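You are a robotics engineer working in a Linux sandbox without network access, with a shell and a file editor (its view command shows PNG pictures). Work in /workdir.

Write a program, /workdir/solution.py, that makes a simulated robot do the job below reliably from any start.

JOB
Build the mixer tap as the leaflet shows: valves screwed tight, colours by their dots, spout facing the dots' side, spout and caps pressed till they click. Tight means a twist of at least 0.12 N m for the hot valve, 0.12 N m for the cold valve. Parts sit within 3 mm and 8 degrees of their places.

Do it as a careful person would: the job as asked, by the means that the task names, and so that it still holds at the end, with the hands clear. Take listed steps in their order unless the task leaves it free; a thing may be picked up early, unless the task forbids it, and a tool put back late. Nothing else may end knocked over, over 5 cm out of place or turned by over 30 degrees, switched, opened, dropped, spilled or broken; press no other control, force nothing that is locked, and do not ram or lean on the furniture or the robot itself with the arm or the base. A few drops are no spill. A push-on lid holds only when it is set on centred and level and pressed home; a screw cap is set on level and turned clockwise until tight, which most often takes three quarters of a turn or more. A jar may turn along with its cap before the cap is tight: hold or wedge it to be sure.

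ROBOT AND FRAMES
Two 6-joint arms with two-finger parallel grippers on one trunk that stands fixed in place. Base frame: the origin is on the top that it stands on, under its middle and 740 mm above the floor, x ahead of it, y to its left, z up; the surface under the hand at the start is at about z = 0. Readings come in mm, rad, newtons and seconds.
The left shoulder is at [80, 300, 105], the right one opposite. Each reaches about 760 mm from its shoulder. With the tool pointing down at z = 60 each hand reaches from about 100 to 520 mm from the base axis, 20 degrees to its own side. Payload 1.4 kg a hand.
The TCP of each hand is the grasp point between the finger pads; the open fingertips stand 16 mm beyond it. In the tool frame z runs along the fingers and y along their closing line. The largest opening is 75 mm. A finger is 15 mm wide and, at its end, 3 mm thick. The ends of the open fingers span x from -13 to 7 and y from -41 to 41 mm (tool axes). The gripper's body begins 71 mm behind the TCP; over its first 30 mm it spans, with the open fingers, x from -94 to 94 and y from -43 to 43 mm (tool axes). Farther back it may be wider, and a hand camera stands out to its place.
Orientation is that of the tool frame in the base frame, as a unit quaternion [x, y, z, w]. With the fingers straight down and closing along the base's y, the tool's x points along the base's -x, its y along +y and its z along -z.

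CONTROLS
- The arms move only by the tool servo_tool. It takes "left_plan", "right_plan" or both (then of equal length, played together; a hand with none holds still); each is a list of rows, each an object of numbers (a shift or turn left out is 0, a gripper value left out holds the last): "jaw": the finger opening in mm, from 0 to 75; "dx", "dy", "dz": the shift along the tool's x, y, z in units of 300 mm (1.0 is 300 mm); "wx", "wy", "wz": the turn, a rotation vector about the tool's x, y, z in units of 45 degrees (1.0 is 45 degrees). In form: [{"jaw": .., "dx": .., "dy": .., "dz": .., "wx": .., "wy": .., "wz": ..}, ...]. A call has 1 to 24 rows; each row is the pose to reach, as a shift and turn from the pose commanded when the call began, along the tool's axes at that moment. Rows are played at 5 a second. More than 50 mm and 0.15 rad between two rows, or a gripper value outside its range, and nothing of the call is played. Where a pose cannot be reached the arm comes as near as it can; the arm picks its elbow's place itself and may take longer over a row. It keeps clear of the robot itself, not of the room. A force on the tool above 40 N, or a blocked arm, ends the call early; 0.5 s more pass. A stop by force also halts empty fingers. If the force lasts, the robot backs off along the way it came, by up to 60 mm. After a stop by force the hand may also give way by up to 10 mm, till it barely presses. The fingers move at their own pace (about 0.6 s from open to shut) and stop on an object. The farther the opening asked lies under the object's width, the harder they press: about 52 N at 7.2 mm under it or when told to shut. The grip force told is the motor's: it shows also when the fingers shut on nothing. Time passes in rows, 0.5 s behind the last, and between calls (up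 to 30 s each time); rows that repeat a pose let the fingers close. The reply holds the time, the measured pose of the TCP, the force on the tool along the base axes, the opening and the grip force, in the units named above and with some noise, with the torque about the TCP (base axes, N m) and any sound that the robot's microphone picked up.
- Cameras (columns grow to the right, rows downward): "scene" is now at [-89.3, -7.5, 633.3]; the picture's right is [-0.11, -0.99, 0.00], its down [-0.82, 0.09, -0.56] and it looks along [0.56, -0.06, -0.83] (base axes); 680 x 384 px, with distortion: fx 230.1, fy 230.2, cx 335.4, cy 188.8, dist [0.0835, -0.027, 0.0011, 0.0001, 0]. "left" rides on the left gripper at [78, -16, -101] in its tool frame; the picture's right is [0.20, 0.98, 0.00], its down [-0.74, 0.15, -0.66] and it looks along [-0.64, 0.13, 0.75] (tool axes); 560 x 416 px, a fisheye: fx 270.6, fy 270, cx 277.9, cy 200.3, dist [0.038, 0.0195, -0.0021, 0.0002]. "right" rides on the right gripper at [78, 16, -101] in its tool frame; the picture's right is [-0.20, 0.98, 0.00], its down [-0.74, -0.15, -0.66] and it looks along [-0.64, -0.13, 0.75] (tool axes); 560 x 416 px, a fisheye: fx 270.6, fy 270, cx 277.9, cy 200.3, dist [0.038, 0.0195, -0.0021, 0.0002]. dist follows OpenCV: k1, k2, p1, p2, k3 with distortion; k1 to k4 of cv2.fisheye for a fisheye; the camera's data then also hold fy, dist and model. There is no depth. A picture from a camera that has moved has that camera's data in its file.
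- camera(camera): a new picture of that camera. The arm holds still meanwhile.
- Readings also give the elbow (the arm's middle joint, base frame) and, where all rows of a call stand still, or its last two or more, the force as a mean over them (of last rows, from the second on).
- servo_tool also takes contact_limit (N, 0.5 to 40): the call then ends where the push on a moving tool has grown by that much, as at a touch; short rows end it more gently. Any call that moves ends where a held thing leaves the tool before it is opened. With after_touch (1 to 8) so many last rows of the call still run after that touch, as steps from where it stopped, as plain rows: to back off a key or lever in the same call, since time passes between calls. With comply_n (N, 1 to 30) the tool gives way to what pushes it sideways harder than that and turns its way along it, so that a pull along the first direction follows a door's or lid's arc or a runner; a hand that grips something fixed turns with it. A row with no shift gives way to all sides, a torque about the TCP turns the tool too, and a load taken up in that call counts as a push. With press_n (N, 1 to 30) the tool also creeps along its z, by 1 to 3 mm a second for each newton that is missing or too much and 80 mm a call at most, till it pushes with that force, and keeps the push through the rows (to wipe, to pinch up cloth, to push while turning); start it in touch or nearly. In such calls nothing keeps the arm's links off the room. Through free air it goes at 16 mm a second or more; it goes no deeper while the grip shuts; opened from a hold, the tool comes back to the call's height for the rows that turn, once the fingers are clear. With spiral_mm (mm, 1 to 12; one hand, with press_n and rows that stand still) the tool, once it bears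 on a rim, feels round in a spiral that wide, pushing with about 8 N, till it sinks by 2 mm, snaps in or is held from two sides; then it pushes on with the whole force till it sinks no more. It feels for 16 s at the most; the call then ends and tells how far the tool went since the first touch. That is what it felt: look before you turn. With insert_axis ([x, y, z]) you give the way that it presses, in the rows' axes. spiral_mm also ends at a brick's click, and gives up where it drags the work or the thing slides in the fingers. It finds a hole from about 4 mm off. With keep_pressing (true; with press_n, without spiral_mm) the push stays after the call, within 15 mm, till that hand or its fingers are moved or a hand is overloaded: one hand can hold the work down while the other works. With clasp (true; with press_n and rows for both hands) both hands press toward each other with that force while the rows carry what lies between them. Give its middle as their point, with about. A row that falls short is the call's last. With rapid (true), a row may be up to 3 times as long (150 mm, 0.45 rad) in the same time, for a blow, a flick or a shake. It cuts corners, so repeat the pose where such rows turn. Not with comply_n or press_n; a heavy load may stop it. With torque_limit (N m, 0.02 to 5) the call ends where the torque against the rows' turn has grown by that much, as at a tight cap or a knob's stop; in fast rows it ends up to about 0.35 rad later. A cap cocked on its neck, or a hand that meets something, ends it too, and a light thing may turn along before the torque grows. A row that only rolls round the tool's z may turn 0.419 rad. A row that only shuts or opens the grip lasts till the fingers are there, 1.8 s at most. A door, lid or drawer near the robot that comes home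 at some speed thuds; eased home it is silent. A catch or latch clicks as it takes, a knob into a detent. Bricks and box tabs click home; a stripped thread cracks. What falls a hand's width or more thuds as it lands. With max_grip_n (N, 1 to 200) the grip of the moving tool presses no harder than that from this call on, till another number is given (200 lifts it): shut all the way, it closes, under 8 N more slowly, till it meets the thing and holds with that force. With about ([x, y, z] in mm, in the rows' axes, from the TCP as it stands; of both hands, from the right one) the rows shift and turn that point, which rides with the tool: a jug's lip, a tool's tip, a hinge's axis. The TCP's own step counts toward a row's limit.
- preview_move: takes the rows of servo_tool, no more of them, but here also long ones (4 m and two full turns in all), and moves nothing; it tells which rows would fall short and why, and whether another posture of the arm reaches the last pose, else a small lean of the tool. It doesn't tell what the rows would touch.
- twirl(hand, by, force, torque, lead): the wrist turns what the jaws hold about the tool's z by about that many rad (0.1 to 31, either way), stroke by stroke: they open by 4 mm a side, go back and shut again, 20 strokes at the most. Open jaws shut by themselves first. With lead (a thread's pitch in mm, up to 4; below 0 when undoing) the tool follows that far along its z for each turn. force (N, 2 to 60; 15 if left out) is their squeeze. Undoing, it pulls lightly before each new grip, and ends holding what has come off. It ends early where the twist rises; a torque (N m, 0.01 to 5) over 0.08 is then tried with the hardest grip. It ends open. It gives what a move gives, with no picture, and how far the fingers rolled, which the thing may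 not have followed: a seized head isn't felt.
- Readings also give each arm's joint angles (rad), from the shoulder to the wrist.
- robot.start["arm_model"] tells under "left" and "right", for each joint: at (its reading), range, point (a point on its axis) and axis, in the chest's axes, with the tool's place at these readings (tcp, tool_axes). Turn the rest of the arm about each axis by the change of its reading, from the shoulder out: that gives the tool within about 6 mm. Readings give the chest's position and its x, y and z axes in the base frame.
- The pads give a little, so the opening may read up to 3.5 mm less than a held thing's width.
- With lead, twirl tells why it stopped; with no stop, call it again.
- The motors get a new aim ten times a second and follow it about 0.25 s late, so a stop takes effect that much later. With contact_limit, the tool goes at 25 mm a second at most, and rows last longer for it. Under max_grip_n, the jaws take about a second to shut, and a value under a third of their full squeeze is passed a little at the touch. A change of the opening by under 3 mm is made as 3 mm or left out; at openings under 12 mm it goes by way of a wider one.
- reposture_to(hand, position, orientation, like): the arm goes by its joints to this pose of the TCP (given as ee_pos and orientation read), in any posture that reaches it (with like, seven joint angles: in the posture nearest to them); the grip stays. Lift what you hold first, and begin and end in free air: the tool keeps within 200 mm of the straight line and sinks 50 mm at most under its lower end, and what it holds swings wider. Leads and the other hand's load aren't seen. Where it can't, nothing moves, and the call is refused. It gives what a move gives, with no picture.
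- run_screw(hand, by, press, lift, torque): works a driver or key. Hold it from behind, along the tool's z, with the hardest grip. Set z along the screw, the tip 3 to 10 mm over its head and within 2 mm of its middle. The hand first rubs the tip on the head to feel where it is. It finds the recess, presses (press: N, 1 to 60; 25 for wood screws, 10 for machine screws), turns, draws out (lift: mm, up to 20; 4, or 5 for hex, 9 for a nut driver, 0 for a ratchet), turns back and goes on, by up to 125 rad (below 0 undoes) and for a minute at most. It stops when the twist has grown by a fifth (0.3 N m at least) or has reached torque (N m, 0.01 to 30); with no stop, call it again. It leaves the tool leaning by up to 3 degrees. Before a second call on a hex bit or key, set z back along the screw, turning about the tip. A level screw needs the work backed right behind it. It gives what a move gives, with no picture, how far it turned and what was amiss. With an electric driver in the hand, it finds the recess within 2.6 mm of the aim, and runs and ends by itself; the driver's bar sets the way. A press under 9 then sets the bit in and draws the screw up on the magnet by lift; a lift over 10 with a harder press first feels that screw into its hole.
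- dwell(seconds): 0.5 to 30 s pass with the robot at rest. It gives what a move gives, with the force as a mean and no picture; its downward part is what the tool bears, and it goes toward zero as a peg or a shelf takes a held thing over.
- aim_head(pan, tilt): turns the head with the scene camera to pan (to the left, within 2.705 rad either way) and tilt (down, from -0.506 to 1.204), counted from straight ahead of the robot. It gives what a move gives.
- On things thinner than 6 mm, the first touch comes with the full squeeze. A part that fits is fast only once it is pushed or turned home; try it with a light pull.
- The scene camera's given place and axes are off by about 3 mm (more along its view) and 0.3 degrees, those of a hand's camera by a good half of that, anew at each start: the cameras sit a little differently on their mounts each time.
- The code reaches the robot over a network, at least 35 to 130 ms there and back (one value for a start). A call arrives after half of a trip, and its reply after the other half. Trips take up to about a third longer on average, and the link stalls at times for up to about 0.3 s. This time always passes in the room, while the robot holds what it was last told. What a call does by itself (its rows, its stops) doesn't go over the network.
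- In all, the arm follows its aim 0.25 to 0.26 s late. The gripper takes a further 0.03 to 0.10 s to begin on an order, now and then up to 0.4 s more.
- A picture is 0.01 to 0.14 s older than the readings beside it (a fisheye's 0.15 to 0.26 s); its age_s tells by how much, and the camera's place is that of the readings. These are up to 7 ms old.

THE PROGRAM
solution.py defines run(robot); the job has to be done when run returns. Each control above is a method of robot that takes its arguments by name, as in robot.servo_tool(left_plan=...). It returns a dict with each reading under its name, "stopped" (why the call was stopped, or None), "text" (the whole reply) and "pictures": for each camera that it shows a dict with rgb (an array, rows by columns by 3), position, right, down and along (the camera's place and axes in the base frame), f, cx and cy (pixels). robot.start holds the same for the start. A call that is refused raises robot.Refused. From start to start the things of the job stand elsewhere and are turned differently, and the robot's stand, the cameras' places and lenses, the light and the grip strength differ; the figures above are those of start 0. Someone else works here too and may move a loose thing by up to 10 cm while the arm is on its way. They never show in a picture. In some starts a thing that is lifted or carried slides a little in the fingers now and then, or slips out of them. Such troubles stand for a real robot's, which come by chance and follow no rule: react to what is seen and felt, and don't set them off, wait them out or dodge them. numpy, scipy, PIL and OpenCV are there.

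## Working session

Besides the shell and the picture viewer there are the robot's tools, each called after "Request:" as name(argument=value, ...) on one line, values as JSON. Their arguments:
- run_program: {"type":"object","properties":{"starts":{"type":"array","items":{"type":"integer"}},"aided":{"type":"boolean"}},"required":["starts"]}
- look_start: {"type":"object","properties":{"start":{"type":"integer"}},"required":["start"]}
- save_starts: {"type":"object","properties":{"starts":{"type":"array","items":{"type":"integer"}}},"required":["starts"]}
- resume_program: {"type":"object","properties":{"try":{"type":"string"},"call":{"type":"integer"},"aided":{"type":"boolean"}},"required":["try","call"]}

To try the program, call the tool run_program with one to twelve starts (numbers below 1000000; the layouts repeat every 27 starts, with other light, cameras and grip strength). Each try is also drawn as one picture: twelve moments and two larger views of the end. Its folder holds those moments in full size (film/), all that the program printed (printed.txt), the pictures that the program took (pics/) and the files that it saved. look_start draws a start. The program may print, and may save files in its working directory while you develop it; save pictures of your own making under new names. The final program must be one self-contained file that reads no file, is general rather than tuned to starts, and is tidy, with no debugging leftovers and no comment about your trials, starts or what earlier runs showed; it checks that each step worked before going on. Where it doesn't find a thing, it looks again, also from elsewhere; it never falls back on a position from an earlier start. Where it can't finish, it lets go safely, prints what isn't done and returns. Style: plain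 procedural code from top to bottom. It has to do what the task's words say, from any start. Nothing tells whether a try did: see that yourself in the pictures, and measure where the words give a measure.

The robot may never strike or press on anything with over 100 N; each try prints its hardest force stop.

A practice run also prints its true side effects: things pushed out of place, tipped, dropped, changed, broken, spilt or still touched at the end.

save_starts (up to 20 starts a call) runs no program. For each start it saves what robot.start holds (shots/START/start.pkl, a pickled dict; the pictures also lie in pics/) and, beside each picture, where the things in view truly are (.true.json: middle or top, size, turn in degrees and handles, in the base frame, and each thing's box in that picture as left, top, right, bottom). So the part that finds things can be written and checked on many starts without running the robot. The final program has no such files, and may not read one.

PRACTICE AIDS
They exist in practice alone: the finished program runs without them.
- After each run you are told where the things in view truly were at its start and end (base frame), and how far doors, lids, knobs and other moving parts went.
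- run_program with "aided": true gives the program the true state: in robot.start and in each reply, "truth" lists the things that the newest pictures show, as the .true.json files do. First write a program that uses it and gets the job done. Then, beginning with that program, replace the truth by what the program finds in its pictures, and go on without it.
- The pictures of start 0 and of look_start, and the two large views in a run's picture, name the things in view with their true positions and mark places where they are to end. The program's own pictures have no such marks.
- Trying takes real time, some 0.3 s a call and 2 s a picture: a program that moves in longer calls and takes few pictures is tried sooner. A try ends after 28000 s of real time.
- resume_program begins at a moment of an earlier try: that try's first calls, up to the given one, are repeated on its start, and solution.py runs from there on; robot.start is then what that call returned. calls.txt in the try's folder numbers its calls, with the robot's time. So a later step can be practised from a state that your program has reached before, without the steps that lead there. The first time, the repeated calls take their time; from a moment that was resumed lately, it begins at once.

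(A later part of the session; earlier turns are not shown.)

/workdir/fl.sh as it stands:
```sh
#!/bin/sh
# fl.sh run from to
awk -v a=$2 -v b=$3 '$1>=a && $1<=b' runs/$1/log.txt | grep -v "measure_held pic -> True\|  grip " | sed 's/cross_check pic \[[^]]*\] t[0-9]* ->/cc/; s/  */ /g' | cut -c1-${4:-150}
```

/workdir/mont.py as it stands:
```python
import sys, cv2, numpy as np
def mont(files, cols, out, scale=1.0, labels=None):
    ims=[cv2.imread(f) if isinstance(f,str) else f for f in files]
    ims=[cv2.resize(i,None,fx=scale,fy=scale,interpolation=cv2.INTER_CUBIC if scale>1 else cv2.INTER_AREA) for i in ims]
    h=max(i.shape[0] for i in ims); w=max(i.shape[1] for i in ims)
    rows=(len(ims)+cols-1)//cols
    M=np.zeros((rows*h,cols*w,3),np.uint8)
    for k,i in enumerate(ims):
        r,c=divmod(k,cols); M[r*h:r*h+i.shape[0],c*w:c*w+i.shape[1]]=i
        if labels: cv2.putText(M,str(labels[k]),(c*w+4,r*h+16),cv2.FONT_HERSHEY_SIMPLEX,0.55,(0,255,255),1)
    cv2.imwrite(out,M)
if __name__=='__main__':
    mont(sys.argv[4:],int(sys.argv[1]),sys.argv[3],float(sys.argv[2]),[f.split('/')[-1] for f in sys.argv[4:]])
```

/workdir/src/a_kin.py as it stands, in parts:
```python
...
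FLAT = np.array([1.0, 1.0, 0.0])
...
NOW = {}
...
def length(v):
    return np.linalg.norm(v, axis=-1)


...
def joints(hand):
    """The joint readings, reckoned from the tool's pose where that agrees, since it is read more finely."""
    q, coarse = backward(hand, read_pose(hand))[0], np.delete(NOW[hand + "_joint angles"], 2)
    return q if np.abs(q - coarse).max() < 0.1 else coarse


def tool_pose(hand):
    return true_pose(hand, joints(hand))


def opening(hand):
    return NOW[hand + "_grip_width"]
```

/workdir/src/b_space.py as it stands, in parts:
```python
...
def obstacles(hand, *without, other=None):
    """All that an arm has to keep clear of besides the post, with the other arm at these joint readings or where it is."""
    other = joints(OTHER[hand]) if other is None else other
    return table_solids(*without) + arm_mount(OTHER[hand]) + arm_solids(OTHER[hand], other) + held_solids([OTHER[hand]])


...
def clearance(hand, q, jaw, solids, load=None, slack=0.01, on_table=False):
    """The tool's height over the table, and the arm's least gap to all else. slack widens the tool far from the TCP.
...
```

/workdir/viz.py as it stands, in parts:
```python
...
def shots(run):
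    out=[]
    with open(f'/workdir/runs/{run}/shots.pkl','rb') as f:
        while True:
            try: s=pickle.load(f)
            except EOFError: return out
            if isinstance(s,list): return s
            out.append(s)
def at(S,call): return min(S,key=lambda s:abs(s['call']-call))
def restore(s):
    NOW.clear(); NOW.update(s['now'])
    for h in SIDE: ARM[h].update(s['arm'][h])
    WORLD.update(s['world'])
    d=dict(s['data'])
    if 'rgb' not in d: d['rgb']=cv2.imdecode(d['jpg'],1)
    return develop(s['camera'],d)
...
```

```bash
cd /workdir; sed -n '272,276p' runs/051_start23/calls.txt | cut -c1-400; echo; sed -n '322,325p' runs/051_start25/calls.txt | cut -c1-400; echo; sed -n '220,225p' runs/051_start43/calls.txt | cut -c1-400; cat viz.py; ls runs/051_start23 runs/051_start23/pics | head -20
```

```text
272 652.6 s camera
273 655.5 s servo_tool
274 656.3 s servo_tool
275 657.4 s servo_tool
276 658.6 s servo_tool

322 685.9 s servo_tool
323 685.9 s camera
324 692.5 s servo_tool
325 700.0 s servo_tool

220 618.5 s servo_tool
221 619.8 s servo_tool
222 621.2 s servo_tool
223 622.0 s servo_tool
224 623.3 s servo_tool
225 623.4 s camera
from off import *
from mont import mont
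def shots(run):
    out=[]
    with open(f'/workdir/runs/{run}/shots.pkl','rb') as f:
        while True:
            try: s=pickle.load(f)
            except EOFError: return out
            if isinstance(s,list): return s
            out.append(s)
def at(S,call): return min(S,key=lambda s:abs(s['call']-call))
def restore(s):
    NOW.clear(); NOW.update(s['now'])
    for h in SIDE: ARM[h].update(s['arm'][h])
    WORLD.update(s['world'])
    d=dict(s['data'])
    if 'rgb' not in d: d['rgb']=cv2.imdecode(d['jpg'],1)
    return develop(s['camera'],d)
def all_truth(S):
    return list({(t['name'],tuple(t['centre'])):t for s in S for t in s['now'].get('truth',[])}.values())
def crop(pic,centre,half=40,scale=5,marks=(),gain=1.0):
    u,v=project(pic,centre); k=scale
    M=np.array([[k,0,-k*(u-half)],[0,k,-k*(v-half)]],float)
    im=cv2.warpAffine(np.clip(pic['rgb'][...,::-1]*gain,0,255).astype(np.uint8),M,(int(2*half*k),int(2*half*k)),flags=cv2.INTER_CUBIC)
    for uv,col in marks:
        for p in uv: cv2.circle(im,(int(round((M[0,0]*p[0]+M[0,2])*4)),int(round((M[1,1]*p[1]+M[1,2])*4))),4,col,-1,cv2.LINE_AA,2)
    return im
runs/051_start23:
calls.txt
film
film.png
log.txt
pics
printed.txt
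shots.pkl
solution.py
state_cap_cold.pkl
state_cap_hot.pkl
state_cover_cold.pkl
state_cover_hot.pkl
state_handle_cold.pkl
state_handle_hot.pkl
state_spout_None.pkl
state_valve_cold.pkl
state_valve_hot.pkl

runs/051_start23/pics:
```

```bash
cd /workdir; cat > t1.py <<'E'
from viz import *
for run,calls in (('051_start23',(272,279)),('051_start25',(323,326)),('051_start43',(215,225))):
    S=shots(run)
    for c in calls:
        s=at(S,c); pic=restore(s); h='left'
        print(run,s['call'],s['camera'],s['tag'],'q',np.round(NOW[h+'_joint angles'],2),'F',NOW[h+'_ft_force'],'tool',tool_pose(h)[0].round(1),'w',opening(h))
        print('   clear',clearance(h,joints(h),opening(h),obstacles(h)).round(1))
        print('   ',[(t['name'],t['centre']) for t in s['now'].get('truth',[]) if length((np.array(t['centre'])-tool_pose(h)[0])*FLAT)<130])
        cv2.imwrite('v/%s_%d.png'%(run[4:],c),pic['rgb'][...,::-1].clip(0,255).astype(np.uint8))
E
python3 t1.py; python3 -c "
import cv2,numpy as np
a=[cv2.imread('/workdir/v/%s.png'%n) for n in ('start23_272','start25_323','start43_215','start43_225')]
cv2.imwrite('/workdir/v/a.png',np.vstack([np.hstack(a[:2]),np.hstack(a[2:])]))"
```

```text
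051_start23 272 left mount/pick_up q [-0.56  0.05  0.    2.18  0.23  1.66  0.08] F [0.7, 0.7, 0.8] tool [377.2 513.8  53.7] w 42.0
   clear [[38.6 12.7]]
    [('cold valve', [399.0, 534.0, 11.0])]
051_start23 279 left mount/inspect/look_at q [-0.68  0.5   0.    1.35  1.37  1.69  1.64] F [0.3, 0.6, -0.1] tool [370.2 528.9  83.1] w 75.0
   clear [[64.9 41.9]]
    [('cold valve', [399.0, 534.0, 11.0])]
051_start25 323 left mount q [ 0.35  0.11  0.    1.77  0.97  1.33 -0.73] F [0.8, -0.6, -1.6] tool [376.1 180.  105. ] w 49.3
   clear [[88.2 10.4]]
    [('valve cover', [379.0, 166.0, 75.0]), ('hot valve', [378.0, 166.0, 77.0])]
051_start25 326 left mount/drag q [ 0.47  0.68  0.    1.12  1.19  1.51 -1.77] F [-1.0, 0.3, 0.0] tool [508.2 119.2  70.2] w 0.0
   clear [[53.9 28.6]]
    [('valve cover', [500.0, 117.0, 13.0])]
051_start43 215 left mount/pick_up q [ 0.95  0.18  0.    1.91  1.04  1.22 -0.69] F [-0.8, 1.3, 1.2] tool [199.3  45.5  54. ] w 62.0
   clear [[30.7 19.5]]
    [('cross handle', [195.0, -82.0, 9.0]), ('cold valve', [177.0, 44.0, 11.0])]
051_start43 225 left mount/pick_up q [ 0.98  0.2   0.    1.98  0.92  1.23 -0.65] F [-0.9, 0.2, 3.3] tool [193.4  36.2  30.3] w 38.6
   clear [[ 9.8 16.6]]
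    [('cross handle', [195.0, -82.0, 9.0]), ('cold valve', [175.0, 41.0, 11.0])]
```

View /workdir/v/a.png

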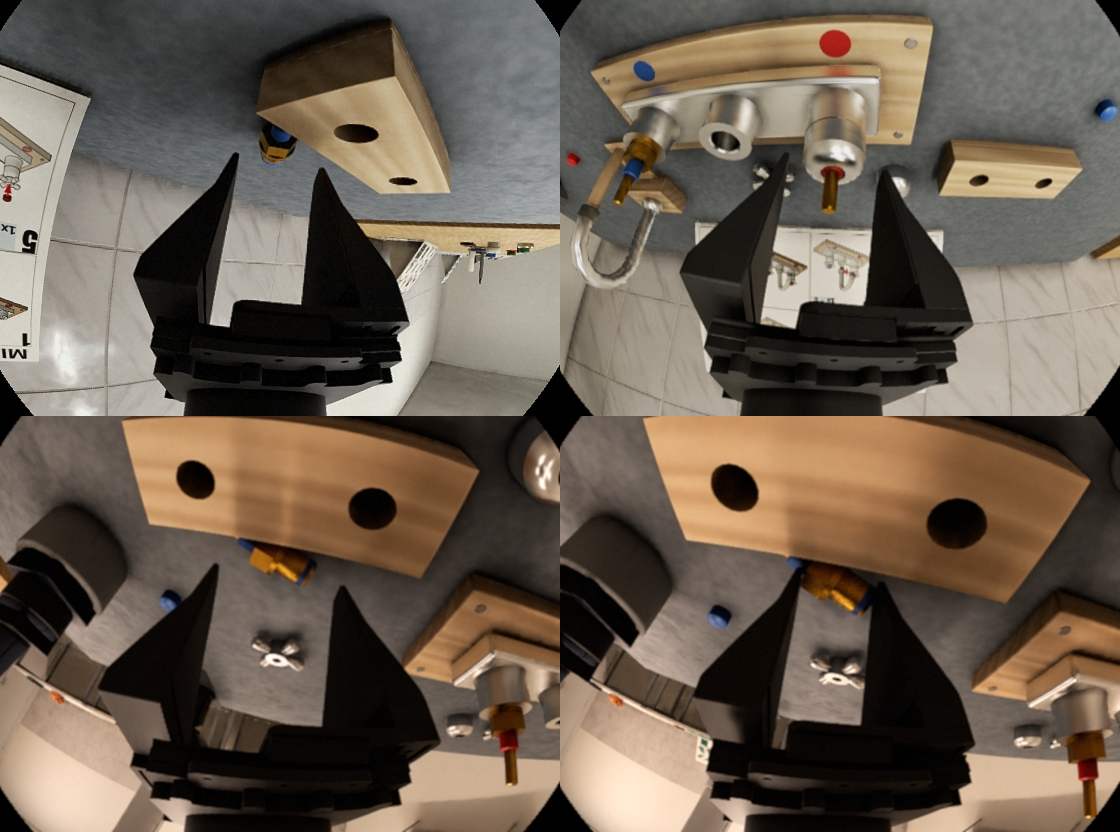

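```bash
cd /workdir; grep -n "jaw=" src/*.py | grep -v "^src/c_plan\|def " ; ./fl.sh 051_start23 800 826 150; echo; ./fl.sh 051_start43 0 2000 150 | grep -A14 "face_front ->" | tail -40
```

```text
 800 push at [251.1 308.3 127.3] F [-0.6 -3.2 5.1] w 18.5 turn [ 2.7 -0.8 1. ]
 801 push at [250.2 309.5 126.6] F [-2.1 -4.9 6.8] w 18.5 turn [ 4. -1. 1.4]
 802 push at [249.7 309.9 126.4] F [ 0.7 -1.6 6.8] w 18.5 turn [ 5.1 -1.1 1.7]
 803 push at [249.1 312. 124.6] F [ -3.3 -11.8 8.7] w 18.5 turn [ 6.6 -1.7 1.4]
 804 push at [251.4 309.7 125. ] F [-0.9 -0.5 5. ] w 18.5 turn [ 8.6 -2.7 1.4]
 805 push at [251. 311.3 123.3] F [ -5.1 -11.6 11.3] w 18.5 turn [ 9.5 -3. 1.4]
 806 push at [250.4 308.5 122.6] F [1.7 2.9 9.1] w 18.5 turn [11.5 -4. 0.9]
 807 push at [251.1 310.2 120.6] F [-2. -5.6 13. ] w 18.5 turn [11.9 -4.1 1. ]
 808 push at [250.2 310.7 119.3] F [-2.8 -8.2 16.3] w 18.5 turn [13.4 -4.3 1.4]
 809 push at [250.5 309.6 119.3] F [-1.7 -1.4 15.7] w 18.5 turn [15.1 -4.9 1.7]
 810 push at [247.9 311.6 116.9] F [ -5. -19.1 17.8] w 18.5 turn [16.1 -4.8 2.3]
 811 push at [248.5 309.5 115.9] F [-0.9 -2. 16.7] w 18.5 turn [17.4 -5.6 2.1]
 812 push at [249. 311.1 110.8] F [ -4. -13. 19.6] w 18.5 turn [18.1 -5.5 2.1]
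 813 push at [248.8 308.7 110.5] F [-1.4 -3.8 20.4] w 18.5 turn [20. -6.4 2.2]
 814 push at [248.6 309.8 106.4] F [ -3.6 -13.7 22.5] w 18.5 turn [20.6 -6.2 2.2]
 815 push at [249.3 307.5 106. ] F [-1.1 -0.9 21.3] w 18.5 turn [22.8 -7.4 2.3]
 816 SOUND heard: snap
 818 press_home -> None at [250.7 303.2 109.9] F [-2. -2.4 19.2] w 18.5
 820 put_in_place -> None 
 821 off_seat pic spout [250.3 310.6 43. ] t0 -> [-8.50, 0.009, 0.7] 
 821 mount -> True 
 821 square_up handle [251. 235.6 88.5] t0
 822 STOP None ['right hand out of reach, approached as far as the arm can: row 21 (row 21: the arm is stretched; short by 31.0 mm and 0.052 rad)']

 857 face_front -> None ['[ -2.4 -42.8 127. ] y1 t0']
 858 push at [437.7 3.1 109.2] F [-2.9 2.2 5. ] w 18.2 turn [ 0. -0.1 -0.1]
 859 push at [438.4 3.8 109. ] F [-5. 3.4 2.6] w 18.2 turn [-0.2 -0.4 0.1]
 860 push at [438. 2.8 108.1] F [-4.5 4.7 8.7] w 18.2 turn [-0.9 -1.3 -0. ]
 861 push at [438.4 4.3 107.8] F [-3.3 2.5 7.2] w 18.2 turn [-1.6 -2.2 -0.1]
 862 push at [438.7 3.2 106.8] F [-7.7 5.2 10.8] w 18.2 turn [-2.2 -3.2 -0.2]
 863 push at [438.7 3.8 107.4] F [-1.4 1.8 4. ] w 18.2 turn [-3.1 -4.2 -0.2]
 864 push at [439.8 2.7 105.9] F [-8.9 8. 13.9] w 18.2 turn [-3.9 -5.1 -0.1]
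 865 push at [439.3 3.6 106.6] F [ 2.4 -1.5 6.2] w 18.2 turn [-4.9 -6.5 -0.3]
 866 push at [439.9 2.3 103.3] F [-15.7 11. 15.9] w 18.2 turn [-5.3 -6.7 -0.6]
 867 push at [438.8 3. 104.8] F [-2.9 2.2 12.3] w 18.2 turn [-6.4 -8.4 -0.6]
 868 push at [439. 2.2 101.6] F [-8.8 6.4 17.3] w 18.2 turn [-6.9 -9.2 -0.7]
 869 push at [438. 3.3 102.3] F [-3. 3.5 16.3] w 18.2 turn [ -7.8 -10.5 -0.6]
 870 push at [438.8 3.4 97.9] F [-6.6 4.9 18.3] w 18.2 turn [ -7.9 -10.8 -0.6]
 871 push at [438.3 4.1 96.9] F [-6.3 4.5 18.3] w 18.2 turn [ -8.6 -11.8 -0.6]
```

```bash
cd /workdir; cat src/j_find.py
```

```text
# ------------------------------------------------------------------ finding the loose parts

CLOSE = 310.0
VALVE_SECTION = np.array([(1, 8.75), (10, 8.75), (20, 12.5), (34, 10.7), (46, 6.5), (52, 3), (58, 3), (64, 3), (69, 3)])


def loose_parts(kind=None, side=None):
    return [part for part in WORLD["parts"] if part["pose"] and not part["seated"]
            and kind in (None, part["kind"]) and (side is None or part["side"] in (None, side))]


def low_parts():
    return [part for part in loose_parts() if not part.get("in_stand")]


def is_known(part):
    return any(part is other for other in WORLD["parts"])


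def forget(part):
    WORLD["parts"] = [other for other in WORLD["parts"] if other is not part]


def lying_valve(place):
    """A valve at rest with its middle over a place: on the table, or leaning on a fixture under one end."""
    along, radius = VALVE_SECTION.T
    P = place[0] + (along - 35)[:, None] * place[1][:, 0] + 3 * UP
    low = [shape for shape in table_solids(*WORLD["parts"]) if shape[0][2] < 14]
    z = radius + np.max([(solid_distance(shape, P) < 0) * 2 * shape[0][2] for shape in low], 0)
    lines = [np.polyfit(along[[i, j]], z[[i, j]], 1) for i in range(3) for j in range(3, len(z))]
    line = max(lines, key=lambda line: np.polyval(line, 26))
    axes = place[1] @ rot(1, np.arccos(np.clip(line[0], -0.7, 0.7)))
    return place[0] + np.polyval(line, 35) * UP - 35 * axes[:, 2], axes


def valve_side(picture, pose):
    """Hot or cold by the colour of a valve's collar; None if neither shows."""
    P = pose[0] + np.vstack([circle(4.8, z, 8) for z in (38, 42, 46)]) @ pose[1].T
    red, blue = (evidence([picture], P, colour).mean() for colour in ("red", "blue"))
    return None if max(red, blue) < -0.55 else "hot" if red > blue else "cold"


def in_view(picture, P, far):
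    """Which points the picture shows from no farther than this and not at a flat angle."""
    way = picture["eye"] - P
    seen = usable(picture, project(picture, P)) & (length(way) < far) & (unit(way)[:, 2] > 0.25)
    seen[seen] = ~hidden(picture["eye"], P[seen], table_solids(*low_parts()) + POST + arm_mount(picture["camera"])[:1] + picture["solids"])
    return seen


def well_shown(picture, kind, pose, far):
    P = load_balls(kind, pose)[:, :3]
    return usable(picture, project(picture, P)).mean() > 0.7 and in_view(picture, P, far).mean() > 0.4


def lowest_point(kind, pose):
    balls = load_balls(kind, pose)
    return min(balls[:, :3] - balls[:, 3:] * UP, key=lambda point: point[2])


def leaning_spouts(eye, flat):
    """Poses of a spout, nearer, farther or propped up, that look from the eye much like this flat one."""
    riser = flat[0] + 50 * flat[1][:, 2]
    poses = [shifted(flat, share * (riser - eye)) for share in (-0.02, 0.025, 0.05)]
    for roll in np.radians([-45, -22, 0, 22, 45]):
        for pitch in np.radians([-20, 0, 20]):
            axes = flat[1] @ rot(1, pitch) @ rot(2, roll)
            pose = riser - 50 * axes[:, 2], axes
            poses.append(shifted(pose, -(eye - riser) / (eye - riser)[2] * lowest_point("spout", pose)[2]))
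    return poses


def fallen_guesses(bare, centre, kind):
    """The ways in which a cover, a cap or the spout may have come to rest after a fall."""
    found = []
    if kind == "spout":
        foot, axes = shifted(WORLD["fixtures"]["stand"], HOLE_FLOOR * UP)
        found += [(kind, None, (foot, rot(2, angle) @ axes)) for angle in np.radians(np.arange(-40, 41, 10))]
        for name, way in (("left spout", -1), ("right spout", 1)):
            score, place = locate([bare], name, centre, 300, 3)[0]
            if score > 0.1:
                found += [(kind, None, pose) for pose in leaning_spouts(bare["eye"], on_side(kind, place[0], yaw_of(place[1]), way))]
    for name in {"cover": ["lying cover", "open cover"], "cap": ["hot cap", "cold cap"]}.get(kind, []):
        side = name.split()[0] if kind == "cap" else None
        for score, (spot, _) in locate([bare], name, centre, 330, 2, count=4):
            poses = [with_middle(kind, spot + MIDDLES[kind], rot(1, np.pi))]
            poses += [on_side(kind, spot, yaw, 1) for yaw in YAWS[::2]] * (name != "open cover")
            found += [(kind, side, pose) for pose in poses] * (score > 0.05)
    return found


def resting_doubt(kind, pose, across, high, tilt):
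    """Covariance of the pose of a part at rest. A fallen one may be turned or propped up more than was guessed."""
    if kind == "spout" and not is_upright(pose):
        tilt = 10 if middle(kind, pose)[2] > 16 else tilt
        return doubt(pose, middle(kind, pose), [across + 3, across + 3, high + 3], [tilt, tilt, 5])
    return doubt(pose, middle(kind, pose), [across, across, high], [tilt, tilt, 5 if kind == "valve" or is_upright(pose) else 12])


def guesses(picture):
    """Kinds, sides and poses of what may be parts in a picture."""
    solids = table_solids(*low_parts(), *(WORLD["fixtures"][name] for name in WORLD["fixtures"] if "wall" in name))
    bare = cover_solids(picture, solids + held_solids() + PLATES + POST[:2], 1.0)
    centre = (picture["eye"] + 130 * picture["axes"][:, 2]) * FLAT
    found = []
    if "block" in WORLD["fixtures"]:
        found += [("valve", None, chain(WORLD["fixtures"]["block"], (np.array([x, 0, HOLE_FLOOR]), np.eye(3)))) for x in BLOCK_HOLES]
    for name in ("hot valve", "cold valve", "handle", "cover", "hot cap", "cold cap"):
        side, kind = name.split() if " " in name else (None, name)
        for score, place in locate([bare], name, centre, 330, 2.5, count=3 if side else 5):
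            if score > 0.25 and kind == "valve":
                place = locate([bare], name, place[0], 6, 1, yaw_of(place[1]) + np.radians(np.arange(-12, 13, 2)))[0][1]
                found += [(kind, side, lying_valve((place[0], rot(2, aside) @ place[1]))) for aside in (-0.1, 0, 0.1)]
            elif score > 0.25:
                found.append((kind, side, place))
    for kind in WORLD["fallen"] - {part["kind"] for part in WORLD["parts"] if part["kind"] == "spout" and not (part["pose"] and not part["seated"])}:
        found += fallen_guesses(bare, centre, kind)
    return [guess for guess in found if well_shown(picture, guess[0], guess[2], 450)]


def looks_like_cover(picture, pose):
    """Whether an upright cover's top shows as a dark hole in a lighter rim, or a fallen one shows whole and bright."""
    if not is_upright(pose):
        whole = usable(picture, project(picture, middle("cover", pose) + circle(19, 0, 12))).all()
        return whole and (pose[1][2, 2] < -0.5 or evidence([picture], middle("cover", pose) + circle(7, 0, 9), "paper").mean() > -0.2)
    hole, rim = (sample(picture["image"], project(picture, pose[0] + circle(r, z, 12) @ pose[1].T)).mean(1) for r, z in ((3.5, 26), (9.5, 25)))
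    return np.percentile(rim, 10) > 0.25 + 1.5 * np.percentile(hole, 70)


def recognise(picture):
    """The loose parts whose outlines a picture from a hand shows."""
    others, fits, found = table_solids(*low_parts()) + held_solids(), [], []
    for kind, side, pose in guesses(picture):
        fallen = kind == "spout" or kind != "valve" and not is_upright(pose)
        fit = seek_outline(picture, kind, side, pose, resting_doubt(kind, pose, 4, 1, 1), others, 12 if fallen else 6, 2)
        if kind == "valve":
            side = valve_side(picture, fit["pose"])
        if (fit["share"] > max(LEAST_SHARE[kind], 0.45 * fallen) and fit["support"] > (70 if kind == "spout" else 22)
                and (kind != "valve" or side) and (kind != "cover" or looks_like_cover(picture, fit["pose"]))):
            rank = fit["merit"] + {"spout": 200 - 0.5 * min(middle(kind, pose)[2], 30), "valve": 30, "cover": 20}.get(kind, 0)
            fits.append((rank - 5 * fallen, kind, side, fit["pose"]))
    for _, kind, side, pose in sorted(fits, key=lambda row: -row[0]):
        centre = middle(kind, pose)
        if all(solid_distance(shape, centre) > 6 and not kind == part["kind"] == "spout"
               for part in found for shape in moved(SOLIDS[part["kind"]], part["pose"])):
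            found.append(dict(kind=kind, side=side, pose=pose, seated=False, range=length(centre - picture["eye"])))
    return found


def nearest_turn(kind, pose, like):
    """Of the poses in which a part looks the same, the one turned most like another."""
    axes = pose[1] @ rot(2, SYMMETRY[kind])
    return pose[0], axes[np.argmax((axes * like[1]).sum((1, 2)))]


def note_parts(picture):
    """Brings what is known of the loose parts up to date."""
    shown = []
    for new in recognise(picture):
        centre = middle(new["kind"], new["pose"])
        same = [part for part in loose_parts(new["kind"], new["side"])
                if part["kind"] == "spout" or length(middle(part["kind"], part["pose"]) - centre) < 25]
        if not same:
            WORLD["parts"].append(new)
        elif new["range"] < max(same[0]["range"], 230):
            same[0].update(new, pose=nearest_turn(new["kind"], new["pose"], same[0]["pose"]))
        shown.append(same[0] if same else new)
    for part in low_parts():
        P = part["pose"][0] + MIDDLES[part["kind"]][2] * part["pose"][1][:, 2] + circle(5, 0, 6)
        if not any(part is other for other in shown) and in_view(picture, P, 400).all() and evidence([picture], P, "table").mean() > 0.6:
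            forget(part)
    corners = (WORLD["unseen"][:, None] + circle(30, 8, 4)).reshape(-1, 3)
    WORLD["unseen"] = WORLD["unseen"][~in_view(picture, corners, 360).reshape(-1, 4).all(1)]


def note_fixtures(picture):
    """Looks for the valve block till it has been measured once, and measures it and the spout's stand better."""
    fixtures, doubts = WORLD["fixtures"], WORLD["doubts"]
    if "block" not in doubts:
        find_fixture(without([picture], "board", "stand", "leaflet"), "block", YAWS[:7:6], 0.6)
    for name, pose in [(name, fixtures[name]) for name in ("block", "stand") if name in fixtures]:
        cov = doubts.get(name, doubt(pose, pose[0], [7, 7, 0.01], [0.01, 0.01, 1.5]))
        if length(pose[0] - picture["eye"]) < 520 and in_view(picture, pose[0] + circle(26, 30, 8), 520).mean() > 0.5:
            blur = doubt(pose, picture["eye"], 1.5, 0.4)
            better = refine(picture, name, None, pose, cov, blur, table_solids(pose) + held_solids(), 16)
            if better:
                fixtures[name], doubts[name] = better["pose"], better["cov"]
    for part in loose_parts("spout"):
        if part.get("in_stand"):
            part["pose"] = shifted(fixtures["stand"], HOLE_FLOOR * UP)


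def take_note(picture):
    note_fixtures(picture)
    note_parts(picture)
    return picture


def look_at(target, near, far, *without):
    """A picture of a point from whichever free hand gets a view of it, or None."""
    for hand in sorted(SIDE, key=lambda hand: length(target - arm_foot(hand))):
        if ARM[hand]["calibrated"] and not ARM[hand]["held"] and park(OTHER[hand]):
            q, score = view_options(hand, target, near, far, *without)
            if any(travel(hand, q[k], 75) for k in np.argsort(-score)[:2]):
                return take_note(photograph(hand))
    return None


def inspect(part):
    """Looks at a part from close by, and forgets it if it isn't there."""
    target = middle(part["kind"], part["pose"])
    for near, far in ((150, 240), (200, CLOSE - 10)):
        part["range"] = 999
        look_at(target, near, far, part)
        if part["range"] < CLOSE or not is_known(part):
            return
    forget(part)


def search_again(centre):
    """Counts the whole table as unseen, to be searched outward from a point."""
    cells = WORLD["cells"]
    free = np.min([solid_distance(shape, cells + 10 * UP) for shape in table_solids(*WORLD["parts"]) + POST], 0) > 0
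    near = np.min([length(cells - arm_foot(hand)) for hand in SIDE], 0) < 800
    WORLD["unseen"] = cells[free & near][np.argsort(length(cells[free & near] - centre))]
    WORLD["search_centre"] = centre


def count_as_fallen(part, point):
    """Has a part searched for outward from a point, and from now on in all the ways in which it may lie."""
    forget(part)
    WORLD["fallen"].add(part["kind"])
    search_again(point * FLAT)


def find_parts(kind, side, count):
    """Loose parts of a kind, each seen from close by. Searches the table till there are that many."""
    while True:
        sure = [part for part in loose_parts(kind, side) if part["range"] < CLOSE]
        unsure = [part for part in loose_parts(kind, side) if part["range"] >= CLOSE]
        if len(sure) >= count or not (unsure or len(WORLD["unseen"])):
            return sure
        if unsure:
            inspect(min(unsure, key=lambda part: part["range"]))
        else:
            cell, WORLD["unseen"] = WORLD["unseen"][0], WORLD["unseen"][1:]
            if not look_at(cell, 240, 330):
                WORLD["unseen"] = WORLD["unseen"][length(WORLD["unseen"] - cell) > 75]


def survey_parts():
    """Calibrates both arms on the board, then finds every part. False if neither arm could be calibrated."""
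    WORLD["parts"].append(dict(kind="spout", side=None, pose=shifted(WORLD["fixtures"]["stand"], HOLE_FLOOR * UP),
                               seated=False, in_stand=True, range=0))
    pictures = []
    for hand in SIDE:
        park(OTHER[hand])
        pictures += calibrate(hand)
    pictures = [picture for picture in pictures if ARM[picture["camera"]]["calibrated"]]
    search_again(WORLD["board"][0])
    for note in (place_camera, note_fixtures, note_parts):
        for picture in pictures:
            note(picture)
    if pictures:
        for kind, side in dict.fromkeys((kind, side if kind in ("valve", "cap") else None) for kind, side in STEPS):
            find_parts(kind, side, 2 if kind in ("cover", "handle") else 1)
    WORLD["clutter"] = 26.0
    return bool(pictures)
```

```bash
cd /workdir; for r in runs/05[01]*; do echo -n "$(basename $r) "; grep -B3 "press_home ->" $r/log.txt | awk '/push at/{p=$0} /press_home ->/{match(p,/F \[[^]]*\]/); a=substr(p,RSTART+2,RLENGTH-2); match($0,/F \[[^]]*\]/); printf "%s>%s ", a, substr($0,RSTART+2,RLENGTH-2)}' | sed 's/  */ /g; s/\.[0-9]*//g; s/\[ /[/g'; echo; done
```

```text
050_start14 [-2 1 5]>[-3 1 2] [-0 1 2]>[-1 3 -2] [-2 -4 20]>[-2 6 4] 
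050_start15 [-3 -5 22]>[-0 0 3] [-2 3 22]>[-1 0 0] [-1 -3 22]>[-0 0 4] 
050_start17 [-3 1 0]>[-2 1 -1 ] [-0 2 7 ]>[-0 0 2] [-9 -12 16]>[0 1 0] 
050_start18 [-3 1 3]>[-2 1 0] [-2 2 16]>[6 0 -3] [-1 -4 20]>[-1 7 3] 
050_start20 [-3 1 9]>[-3 1 2] [-2 2 12]>[-2 1 4 ] [-0 -5 25]>[-1 7 3] 
050_start21 [-1 -4 24]>[-1 -1 0] [-1 1 10 ]>[-0 -0 1] [-1 -2 16]>[4 7 3] 
050_start22 [-1 3 11]>[0 -3 -2] [-3 4 16]>[0 -1 -6] [-2 -6 16]>[-2 2 4] 
050_start5 [-3 -0 5]>[0 3 -7] [-4 0 18]>[6 2 -2] [-2 -7 17]>[-1 3 3] 
050_start7 [-2 3 12]>[-4 1 0 ] [-2 3 12]>[0 1 -4] [-3 -5 22]>[6 8 -0] 
050_start9 [-3 1 1]>[-1 5 -4] [-1 2 -0]>[-2 1 -4] [-1 -6 15]>[-0 3 3] 
051_start11 
051_start23 [-3 -2 7]>[-2 -0 -2] [-1 1 0]>[-1 -1 -4] [-1 -0 21]>[-2 -2 19] 
051_start24 
051_start25 [-3 0 19]>[-3 1 -2 ] [-2 0 24 ]>[-2 2 3] [-2 -6 19]>[1 3 2 ] 
051_start26 [-1 0 2]>[-4 0 -5] [-1 0 2]>[-1 1 -7] [-0 -5 18]>[2 6 0 ] 
051_start27 [-3 1 6]>[-3 1 1] [-2 1 1]>[-2 2 -0] [-1 -5 22]>[-0 5 1 ] 
051_start3 [-0 0 9]>[-0 1 -11] [-2 2 13]>[-0 2 3] [-1 -4 19]>[-2 4 2 ] 
051_start35 [-2 -1 0]>[0 -0 -1] [-3 0 17]>[-2 -0 -2] [-0 4 23]>[-0 -3 7] 
051_start37 [-3 -4 22]>[1 0 3] [-3 -4 22]>[-1 1 -4] [-1 -3 18]>[-8 -14 9] 
051_start4 
051_start43 [-7 -5 19]>[4 2 1 ] [-5 -3 22]>[0 -1 3] [-0 0 17]>[-22 16 14] 
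051_start46 [-1 -0 11]>[0 0 -12] [-1 -0 11]>[-0 -0 -8] [-0 -2 18]>[4 12 1] 
```

```bash
cd /workdir; n=$(grep "mount handle cold" runs/051_start27/log.txt | head -1 | awk '{print $1}'); ./fl.sh 051_start27 $n $((n+60)) 140 | cut -c1-150 | head -50; cat q37.py
```

```text
 409 off_seat pic handle [414.8 203.1 88.5] t0 -> [-0.25, 0.020, 0.4] 
 409 mount -> True 
 409 parts [' spout [324.1 -98.1 7. ] t0', 'cold cap [492.5 410.8 -0.2] t0', 'hot cap [ 146.4 -146.4 0.1] t0', ' handle [773.6 268.4 -0.4] t
 409 mount handle cold
 409 plan_for [ handle [773.6 268.4 -0.4] t0] cold -> [ handle [773.6 268.4 -0.4] t0, plan left drag s-0.2 g0.9 tool [760.8 272.2 25.5] lean
 409 drag handle [773.6 268.4 -0.4] t0 plan left drag s-0.2 g0.9 tool [760.8 272.2 25.5] lean 59 y_z -0.86 shift [-60. 103.9 0. ]
 412 refit pic handle [773.6 268.4 -0.4] t0 -> True 
 419 lower left [764.2 275.9 25.7] t120 -> True at [764. 275.7 26.2] F [ 5.3 0.7 -0.1] w 0.0
 420 PRESS 4 at [768.6 274.4 24. ] F [-5.3 -0.1 2.9] w 0.0 []
 421 PRESS 4 at [760.9 289.5 21.6] F [ 5.2 -0.7 5.3] w 0.0 []
 422 PRESS 4 at [746.9 309.4 5.5] F [ 8.8 -2. 6.1] w 0.0 []
 424 drag -> None 
 424 inspect handle [776.9 271.5 -0.3] t0
 426 look_at [776.9 271.5 8.2] 150 240 handle [776.9 271.5 -0.3] t0 -> pic 
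 426 inspect -> None 
 426 plan_for [ handle [776.5 266.4 -0.3] t0] cold -> [ handle [776.5 266.4 -0.3] t0, plan left drag s-0.2 g1.0 tool [763.8 272.5 24.6] lean
 426 drag handle [776.5 266.4 -0.3] t0 plan left drag s-0.2 g1.0 tool [763.8 272.5 24.6] lean 64 y_z -0.89 shift [-60. 103.9 0. ]
 428 refit pic handle [776.5 266.4 -0.3] t0 -> True 
 436 lower left [768.1 274. 24.7] t115 -> True at [766.9 273.6 24.7] F [-5.5 -0.7 0.6] w 0.0
 437 PRESS 4 at [770.5 272.9 22.7] F [-0.9 0.7 5. ] w 0.0 []
 438 PRESS 4 at [761.8 287.7 19.8] F [-5. -1.2 6.7] w 0.0 []
 439 PRESS 4 at [751.2 306.9 19.2] F [ 5.6 -2.4 6.7] w 0.0 []
 440 PRESS 4 at [739. 327.8 18.9] F [ 5.9 -1.3 7.6] w 0.0 []
 441 PRESS 4 at [726.7 348.5 18.9] F [ 4.4 -2. 7.3] w 0.0 []
 442 PRESS 4 at [714.5 369.9 18.7] F [ 2.7 -2.6 7.6] w 0.0 []
 444 drag -> None 
 444 inspect handle [716.5 370.4 -0.3] t0
 446 look_at [716.5 370.4 8.2] 150 240 handle [716.5 370.4 -0.3] t0 -> pic 
 446 inspect -> None 
 446 plan_for [ handle [703.1 436.6 -0.5] t1] cold -> [ handle [703.1 436.6 -0.5] t1, plan left w30 j48 s-2.4 tool [696.7 433.4 16.6] lean 4
 446 pick_up handle [703.1 436.6 -0.5] t1 plan left w30 j48 s-2.4 tool [696.7 433.4 16.6] lean 47
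 449 refit pic handle [703.1 436.6 -0.5] t1 -> True 
 455 lower left [697.7 433.5 16.5] t132 6 [-0.7 -0.3 0.7] 8 -> True at [698.4 432.9 17.4] F [-8.8 -1.5 0.4] w 48.1
 458 pick_up -> False 
 458 inspect handle [704.5 436.5 -0.5] t1
 461 look_at [704.4 436.4 8. ] 150 240 handle [704.5 436.5 -0.5] t1 -> pic 
 461 inspect -> None 
 461 plan_for [ handle [706.5 436. -0.5] t0] cold -> [ handle [706.5 436. -0.5] t0, plan left w30 j48 s-2.4 tool [699.5 434.6 16.6] lean 46]
 461 pick_up handle [706.5 436. -0.5] t0 plan left w30 j48 s-2.4 tool [699.5 434.6 16.6] lean 46
 464 refit pic handle [706.5 436. -0.5] t0 -> True 
 469 lower left [699.2 434.9 16.3] t133 6 [-0.7 -0.1 0.7] 8 -> True at [698.4 434.5 15.7] F [-0.9 0.1 0.5] w 48.1
from viz import *
ims=[]
for a in sys.argv[1:]:
  run,calls=a.split(':'); S=shots(run)
  for c in calls.split(','):
    s=at(S,int(c)); hand=[h for h in SIDE if s['arm'][h]['held']][0]; pic=restore(s); part=ARM[hand]['held']; board=WORLD['board']
    seen,blur=board_in(pic); over=chain(seen,inverse(board)); pose=chain(over,held_pose(hand)); blur=carried(blur,pose[0]-seen[0])
    way=pose[0]-pic['eye']; blur=blur+doubt(pose,pose[0],length(way)/SHARPNESS,0.3,turn_onto(UP,way))
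    f=seek_outline(pic,part['kind'],part['side'],pose,grip_doubt(hand,2,3)+blur,table_solids(),10)
    P,uv,n,k=visible_outline(pic,part['kind'],part['side'],f['pose'],table_solids()); r=np.max([edge_response(pic,uv+d*n,n,k) for d in(-.7,0,.7)],0)
    half=270*48/length(way)
    im=crop(pic,pose[0]+25*UP,half,190/half,[(uv[r>.1],(0,255,0)),(uv[r<=.1],(255,0,255))]); cv2.putText(im,'%s %d'%(run[4:],s['call']),(5,20),0,.6,(0,255,255),2); ims.append(im[:379,:379])
n=min(4,len(ims))
while len(ims)%n: ims.append(ims[0]*0)
cv2.imwrite('v/a.png',np.vstack([np.hstack(ims[k:k+n]) for k in range(0,len(ims),n)]))
```

```bash
cd /workdir; ./fl.sh 051_start27 470 520 140 | cut -c1-150 | head -34; python3 q37.py 051_start27:473,476,479,490
```

```text
 473 measure_held -> False shift [0. 0. 0.] turn [0. 0. 0.]
 473 pick_up -> True 
 473 put_in_place left cold False
 473 feed left [75. 0. 88.5] t0
 477 observe own -> None b0.7 foot [ 73.1 -5.5 117.9] t1.0 y90.2 [ 76.9 -5.9 128. ] y177 t24
 479 watch -> True eye [233. 72. 387.]
 480 observe oth -> sd 1.6 b0.9 foot [ 72.3 -4.3 119.2] t0.8 y89.9 [ 76.9 -5.9 128. ] y177 t24
 481 watch -> True eye [215. 28. 365.]
 482 observe oth -> sd 1.3 b0.6 foot [ 72.1 -4.5 119.1] t0.9 y89.8 [ 76.9 -5.9 128. ] y177 t24
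 486 observe own -> None b0.6 foot [ 74.3 0.6 119.4] t0.0 y90.3 [ 79.1 -1. 128. ] y177 t24
 487 observe oth -> sd 1.2 b0.7 foot [ 74.2 0.4 119.2] t0.0 y90.2 [ 79.1 -1. 128. ] y177 t24
 489 watch -> True eye [117. 214. 343.]
 490 observe oth -> None b0.8 foot [ 74.4 0.3 118.9] t0.1 y90.1 [ 79.1 -1. 128. ] y177 t24
 495 lower left [307.6 101.8 128.5] t134 -> False at [307.1 101.6 130.3] F [-1. 6. 13.7] w 28.1
 500 STOP stopped in row 2 (left hand): the force on the tool passed its limit at 44 N (the readings are from after the stop); the commanded
 500 lower left [307.5 101.6 104. ] t134 3 -> False at [305.4 100.9 126.1] F [-1.6 3.5 7. ] w 33.8
 502 observe own -> None b0.6 foot [ 77.1 -0.8 108.9] t1.7 y90.8 [ 79.8 -4.5 122. ] y-179 t19
 503 observe oth -> None b0.8 foot [ 77.1 -0.8 108.9] t1.7 y90.8 [ 79.8 -4.5 122. ] y-179 t19
 503 nudge_up
 506 observe own -> None b0.6 foot [ 77.6 -1.7 119. ] t1.2 y90.9 [ 79.8 -5.9 128. ] y-179 t18
 507 observe oth -> None b0.8 foot [ 77.6 -1.7 119. ] t1.2 y90.9 [ 79.8 -5.9 128. ] y-179 t18
 508 watch -> True eye [224. 65. 386.]
 509 observe oth -> sd 1.1 b0.6 foot [ 77.4 -2.4 119.2] t1.1 y91.2 [ 80.5 -5.2 128. ] y-179 t18
 511 observe own -> None b0.6 foot [ 74.7 -0.5 118.6] t0.1 y90.0 [ 77.7 -3.8 128. ] y179 t18
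 512 observe oth -> sd 1.0 b0.6 foot [ 74.8 -0.7 118.6] t0.4 y90.1 [ 77.7 -3.8 128. ] y179 t18
```

View /workdir/v/a.png

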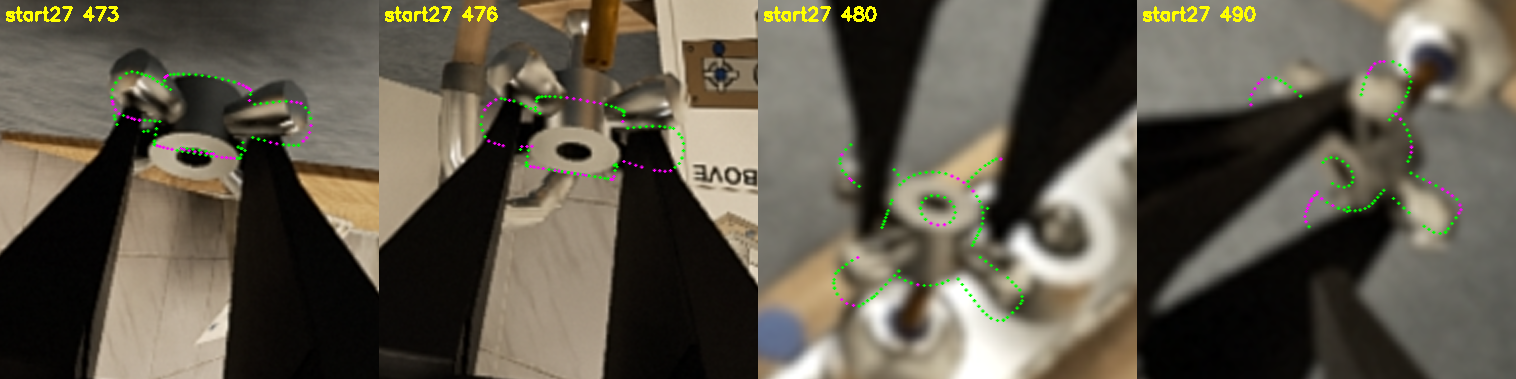

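```bash
cd /workdir; cat src/g_outline.py | sed -n '95,209p'; cat off.py
```

```text
    elif kind == "handle":
        rows = [lathe(eye, PROFILES["spoke"], PLAIN, (8.5 * UP, rot(2, a) @ rot(1, np.pi / 2))) for a in YAWS[::6]]
        rows += [lathe(eye, PROFILES["hub"], PLAIN), ring(17 * UP, 4.2, DARK, 1.6)]
    elif kind == "spout":
        line = np.vstack([SPOUT_LINE[:1], SPOUT_ARC, SPOUT_LINE[-1:] + 14 * UP])
        rows = [lathe(eye, [(0, 9), (length(b - a), 9)], PLAIN, (a, turn_onto(UP, b - a)), 3) for a, b in zip(line, line[1:])]
        rows += [lathe(eye, PROFILES["spigot"], WARM, gap=1.2), lathe(eye, PROFILES["bulb"], PLAIN)]
        rows += [lathe(eye, PROFILES["outlet"], PLAIN, (SPOUT_ARC[-1] * FLAT, np.eye(3)))]
    elif kind == "cover":
        rows = [lathe(eye, PROFILES["cover"], PLAIN)]
        rows += [ring(26 * UP, 6.8, DARK, 0.8)] if eye[2] > 26 else [ring(0 * UP, 14.2, PLAIN)] if eye[2] < 0 else []
    else:
        rows = [lathe(eye, PROFILES["cap"], COLOUR[side], gap=1.2)]
    return np.vstack(rows)


def edge_response(picture, uv, normal, kind, width=0.6):
    """The strength of the step across each outline point, where it is of the kind expected."""
    inner, outer = (sample(picture["image"], uv + sign * width * normal, cv2.INTER_CUBIC) for sign in (-1, 1))
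    step = length(inner - outer)
    a, b = uv - (width + 1.4) * normal, uv + (width + 1.4) * normal
    warm, red = (sample(picture[name], a) - sample(picture[name], b) for name in ("warm", "red"))
    gate = np.select([kind == WARM, kind == RED, kind == BLUE, kind == DARK],
                     [warm / 0.08, red / 0.1, -warm / 0.1, (outer - inner).sum(-1) / (step + 1e-6)], 1.0)
    return step * np.clip(gate, 0, 1) * usable(picture, a) * usable(picture, b)


def visible_outline(picture, kind, side, pose, others):
    """Points, pixels, outward normals in the picture and kinds of those outline points that the camera can see."""
    rows = outline_of(kind, side, (picture["eye"] - pose[0]) @ pose[1])
    P = pose[0] + rows[:, :3] @ pose[1].T
    uv = project(picture, P)
    along, outward = (project(picture, P + 0.05 * rows[:, i:i + 3] @ pose[1].T) - uv for i in (3, 6))
    normal = unit(along[:, ::-1] * [-1, 1])
    normal *= np.where((normal * outward).sum(1) < 0, -1, 1)[:, None]
    seen = usable(picture, uv + 2 * normal) & usable(picture, uv - 2 * normal) & (length(along) > 0.01)
    core = [(c, np.maximum(half - 0.5, 0), R, max(r - 1.6, 0)) for c, half, R, r in moved(SOLIDS[kind], pose)]
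    seen[seen] = ~hidden(picture["eye"], P[seen], core + others + picture["solids"])
    return P[seen], uv[seen], normal[seen], rows[seen, 9]


def nudged(pose, change):
    return pose[0] + change[:3], turn(change[3:]) @ pose[1]


def carried(cov, arm):
    """A covariance of shifts and turns about one point, told about a point this far from it."""
    spread = np.block([[np.eye(3), -np.cross(np.eye(3), arm)], [np.zeros((3, 3)), np.eye(3)]])
    return spread @ cov @ spread.T


def doubt(pose, pivot, shifts, turns, axes=np.eye(3)):
    """Covariance of a pose that may be shifted along, and turned about, axes through a pivot. Turns in degrees."""
    spread = np.kron(np.eye(2), axes) * np.r_[np.broadcast_to(shifts, 3), np.radians(np.broadcast_to(turns, 3))]
    return carried(spread @ spread.T, pose[0] - pivot)


def fit_outline(picture, kind, side, pose, cov, others, change=np.zeros(6), reaches=(6, 4, 2.5, 1.5, 1.5)):
    """Moves a pose, as far as its covariance allows, till the thing's outline lies on the picture's edges."""
    prior = np.linalg.inv(cov)
    for reach in reaches:
        now = nudged(pose, change)
        P, uv, normal, kinds = visible_outline(picture, kind, side, now, others)
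        if len(P) < 8:
            return dict(pose=pose, support=0, share=0, strain=0, merit=-99)
        steps, i = np.arange(-reach - 0.5, reach + 0.6, 0.25), np.arange(len(P))
        response = edge_response(picture, uv[:, None] + steps[:, None] * normal[:, None], normal[:, None], kinds[:, None])
        inner = response[:, 1:-1]
        peaks = inner * ((inner >= response[:, :-2]) & (inner > response[:, 2:]))
        j = (np.sqrt(peaks) * np.exp(-0.5 * (steps[1:-1] / reach) ** 2)).argmax(1)
        a, b, c = response[i, j], response[i, j + 1], response[i, j + 2]
        offset = steps[j + 1] + 0.125 * np.clip((a - c) / np.minimum(a - 2 * b + c, -1e-9), -1, 1)
        weight = ramp(peaks[i, j], 0.04, 0.19)
        slope = np.stack([((project(picture, P + 0.05 * e) - uv) * normal).sum(1) / 0.05 for e in np.eye(3)], 1)
        J = np.c_[slope, np.cross(P - now[0], slope)]
        step, scale = np.zeros(6), max(0.5, reach / 3.5)
        for _ in range(6):
            w = 0.25 * weight / (1 + ((offset - J @ step) / scale) ** 2) ** 1.5 / scale ** 2
            info = J.T @ (J * w[:, None])
            step = np.linalg.solve(info + prior, J.T @ (w * offset) - prior @ change)
        change = np.r_[change[:3] + step[:3], turn_vector(turn(step[3:]) @ turn(change[3:]))]
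    support, strain = (weight * np.exp(-0.5 * ((offset - J @ step) / 0.7) ** 2)).sum(), change @ prior @ change
    return dict(pose=nudged(pose, change), change=change, info=info, cov=np.linalg.inv(info + prior), support=support,
                share=support / len(P), strain=strain, merit=support - 0.35 * len(P) - strain / 2)


def seek_outline(picture, kind, side, pose, cov, others, reach, count=3):
    """Fits an outline from the few shifts in the picture, up to reach pixels, at which it lies best on edges."""
    P, uv, normal, kinds = visible_outline(picture, kind, side, pose, others)
    if len(P) < 8:
        return fit_outline(picture, kind, side, pose, cov, others)
    P, uv, normal, kinds = (values[::len(P) // 130 + 1] for values in (P, uv, normal, kinds))
    shifts = np.stack(np.meshgrid(*[np.arange(-reach, reach + 0.1, 2.0)] * 2), -1)
    response = np.minimum(edge_response(picture, uv + shifts[:, :, None], normal, kinds, 1.5), 0.5)
    score = (response @ np.where(kinds == PLAIN, 0.4, 1)).astype(np.float32)
    peaks = score >= cv2.dilate(score, np.ones((5, 5)))
    slope = np.stack([(project(picture, P + 0.05 * e) - uv) / 0.05 for e in np.eye(3)], -1)
    J = np.concatenate([slope, np.cross((P - pose[0])[:, None], slope)], -1).mean(0)
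    gain = cov @ J.T @ np.linalg.inv(J @ cov @ J.T + np.eye(2))
    fits = [fit_outline(picture, kind, side, pose, cov, others, gain @ shift)
            for shift in shifts[peaks][np.argsort(-score[peaks])[:count]]]
    return max(fits, key=lambda fit: fit["merit"])


def refine(picture, kind, side, pose, cov, blur, others, reach):
    """A pose and its covariance, bettered by a picture whose own errors have the covariance blur. None if it doesn't show."""
    way = pose[0] - picture["eye"]
    blur = blur + doubt(pose, pose[0], length(way) / SHARPNESS, 0.3, turn_onto(UP, way))
    fit = seek_outline(picture, kind, side, pose, cov + blur, others, reach)
    if fit["share"] < LEAST_SHARE[kind] or fit["support"] < 8 or fit["strain"] > 16:
        return None
    gain = cov @ np.linalg.inv(cov + blur)
    return dict(fit, pose=nudged(pose, gain @ fit["change"]), cov=cov - gain @ (cov + blur - fit["cov"]) @ gain.T)


import glob,json,pickle,time,sys
import numpy as np
for f in sorted(glob.glob('/workdir/'+__import__('os').environ.get('SRC','src')+'/[a-y]_*.py')): exec(compile(open(f).read(),f,'exec'))
np.set_printoptions(precision=2,suppress=True,linewidth=170)
KINDS={'valve cover':'cover','cross handle':'handle','hot valve':'valve','cold valve':'valve','index cap':'cap','spout':'spout'}
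def truth_pose(t):
    R=rot(2,np.radians(t['yaw']))@rot(1,np.radians(t['tilt'])); c=np.array(t['centre'],float); k=KINDS.get(t['name'])
    if k=='spout': return c-R@[0,-43,80.5],R
    if k is None: return c*FLAT,R
    return c-R[:,2]*{'valve':35,'cover':13,'handle':8.5,'cap':6.25}[k],R
def truth_list(i):
    T={}
    for c in ['scene','left','right']:
        for t in json.load(open(f'/workdir/shots/{i}/pics/000_{c}.true.json'))['things']: T[(t['name'],tuple(t['centre']))]=t
    return list(T.values())
def world_of(T):
    sp=[t for t in T if t['name']=='spout'][0]; B=rot(2,np.radians(sp['yaw'])); b=np.array(sp['centre'])*FLAT-B@[200,105,0]
    board=(b,B); F=dict(board=board,block=chain(board,(np.array([-250.,90,0]),np.eye(3))),stand=(truth_pose(sp)[0]*FLAT,B),wall=chain(board,(np.array([0,480.,0]),np.eye(3))))
    P=[]
    for t in T:
        if t['name']=='tap leaflet': F['leaflet']=truth_pose(t)
        else: P.append(dict(kind=KINDS[t['name']],side=t['name'].split()[0] if KINDS[t['name']]=='valve' else None,pose=truth_pose(t),seated=False))
    return board,F,P
def load(i):
    NOW.clear(); NOW.update(pickle.load(open(f'/workdir/shots/{i}/start.pkl','rb')))
    WORLD['board'],WORLD['fixtures'],WORLD['parts']=world_of(truth_list(i))
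    g=np.stack(np.meshgrid(np.arange(-420,450,50.),np.arange(-270,250,50.),0),-1).reshape(-1,3); WORLD['spots']=WORLD['board'][0]+g@WORLD['board'][1].T
```

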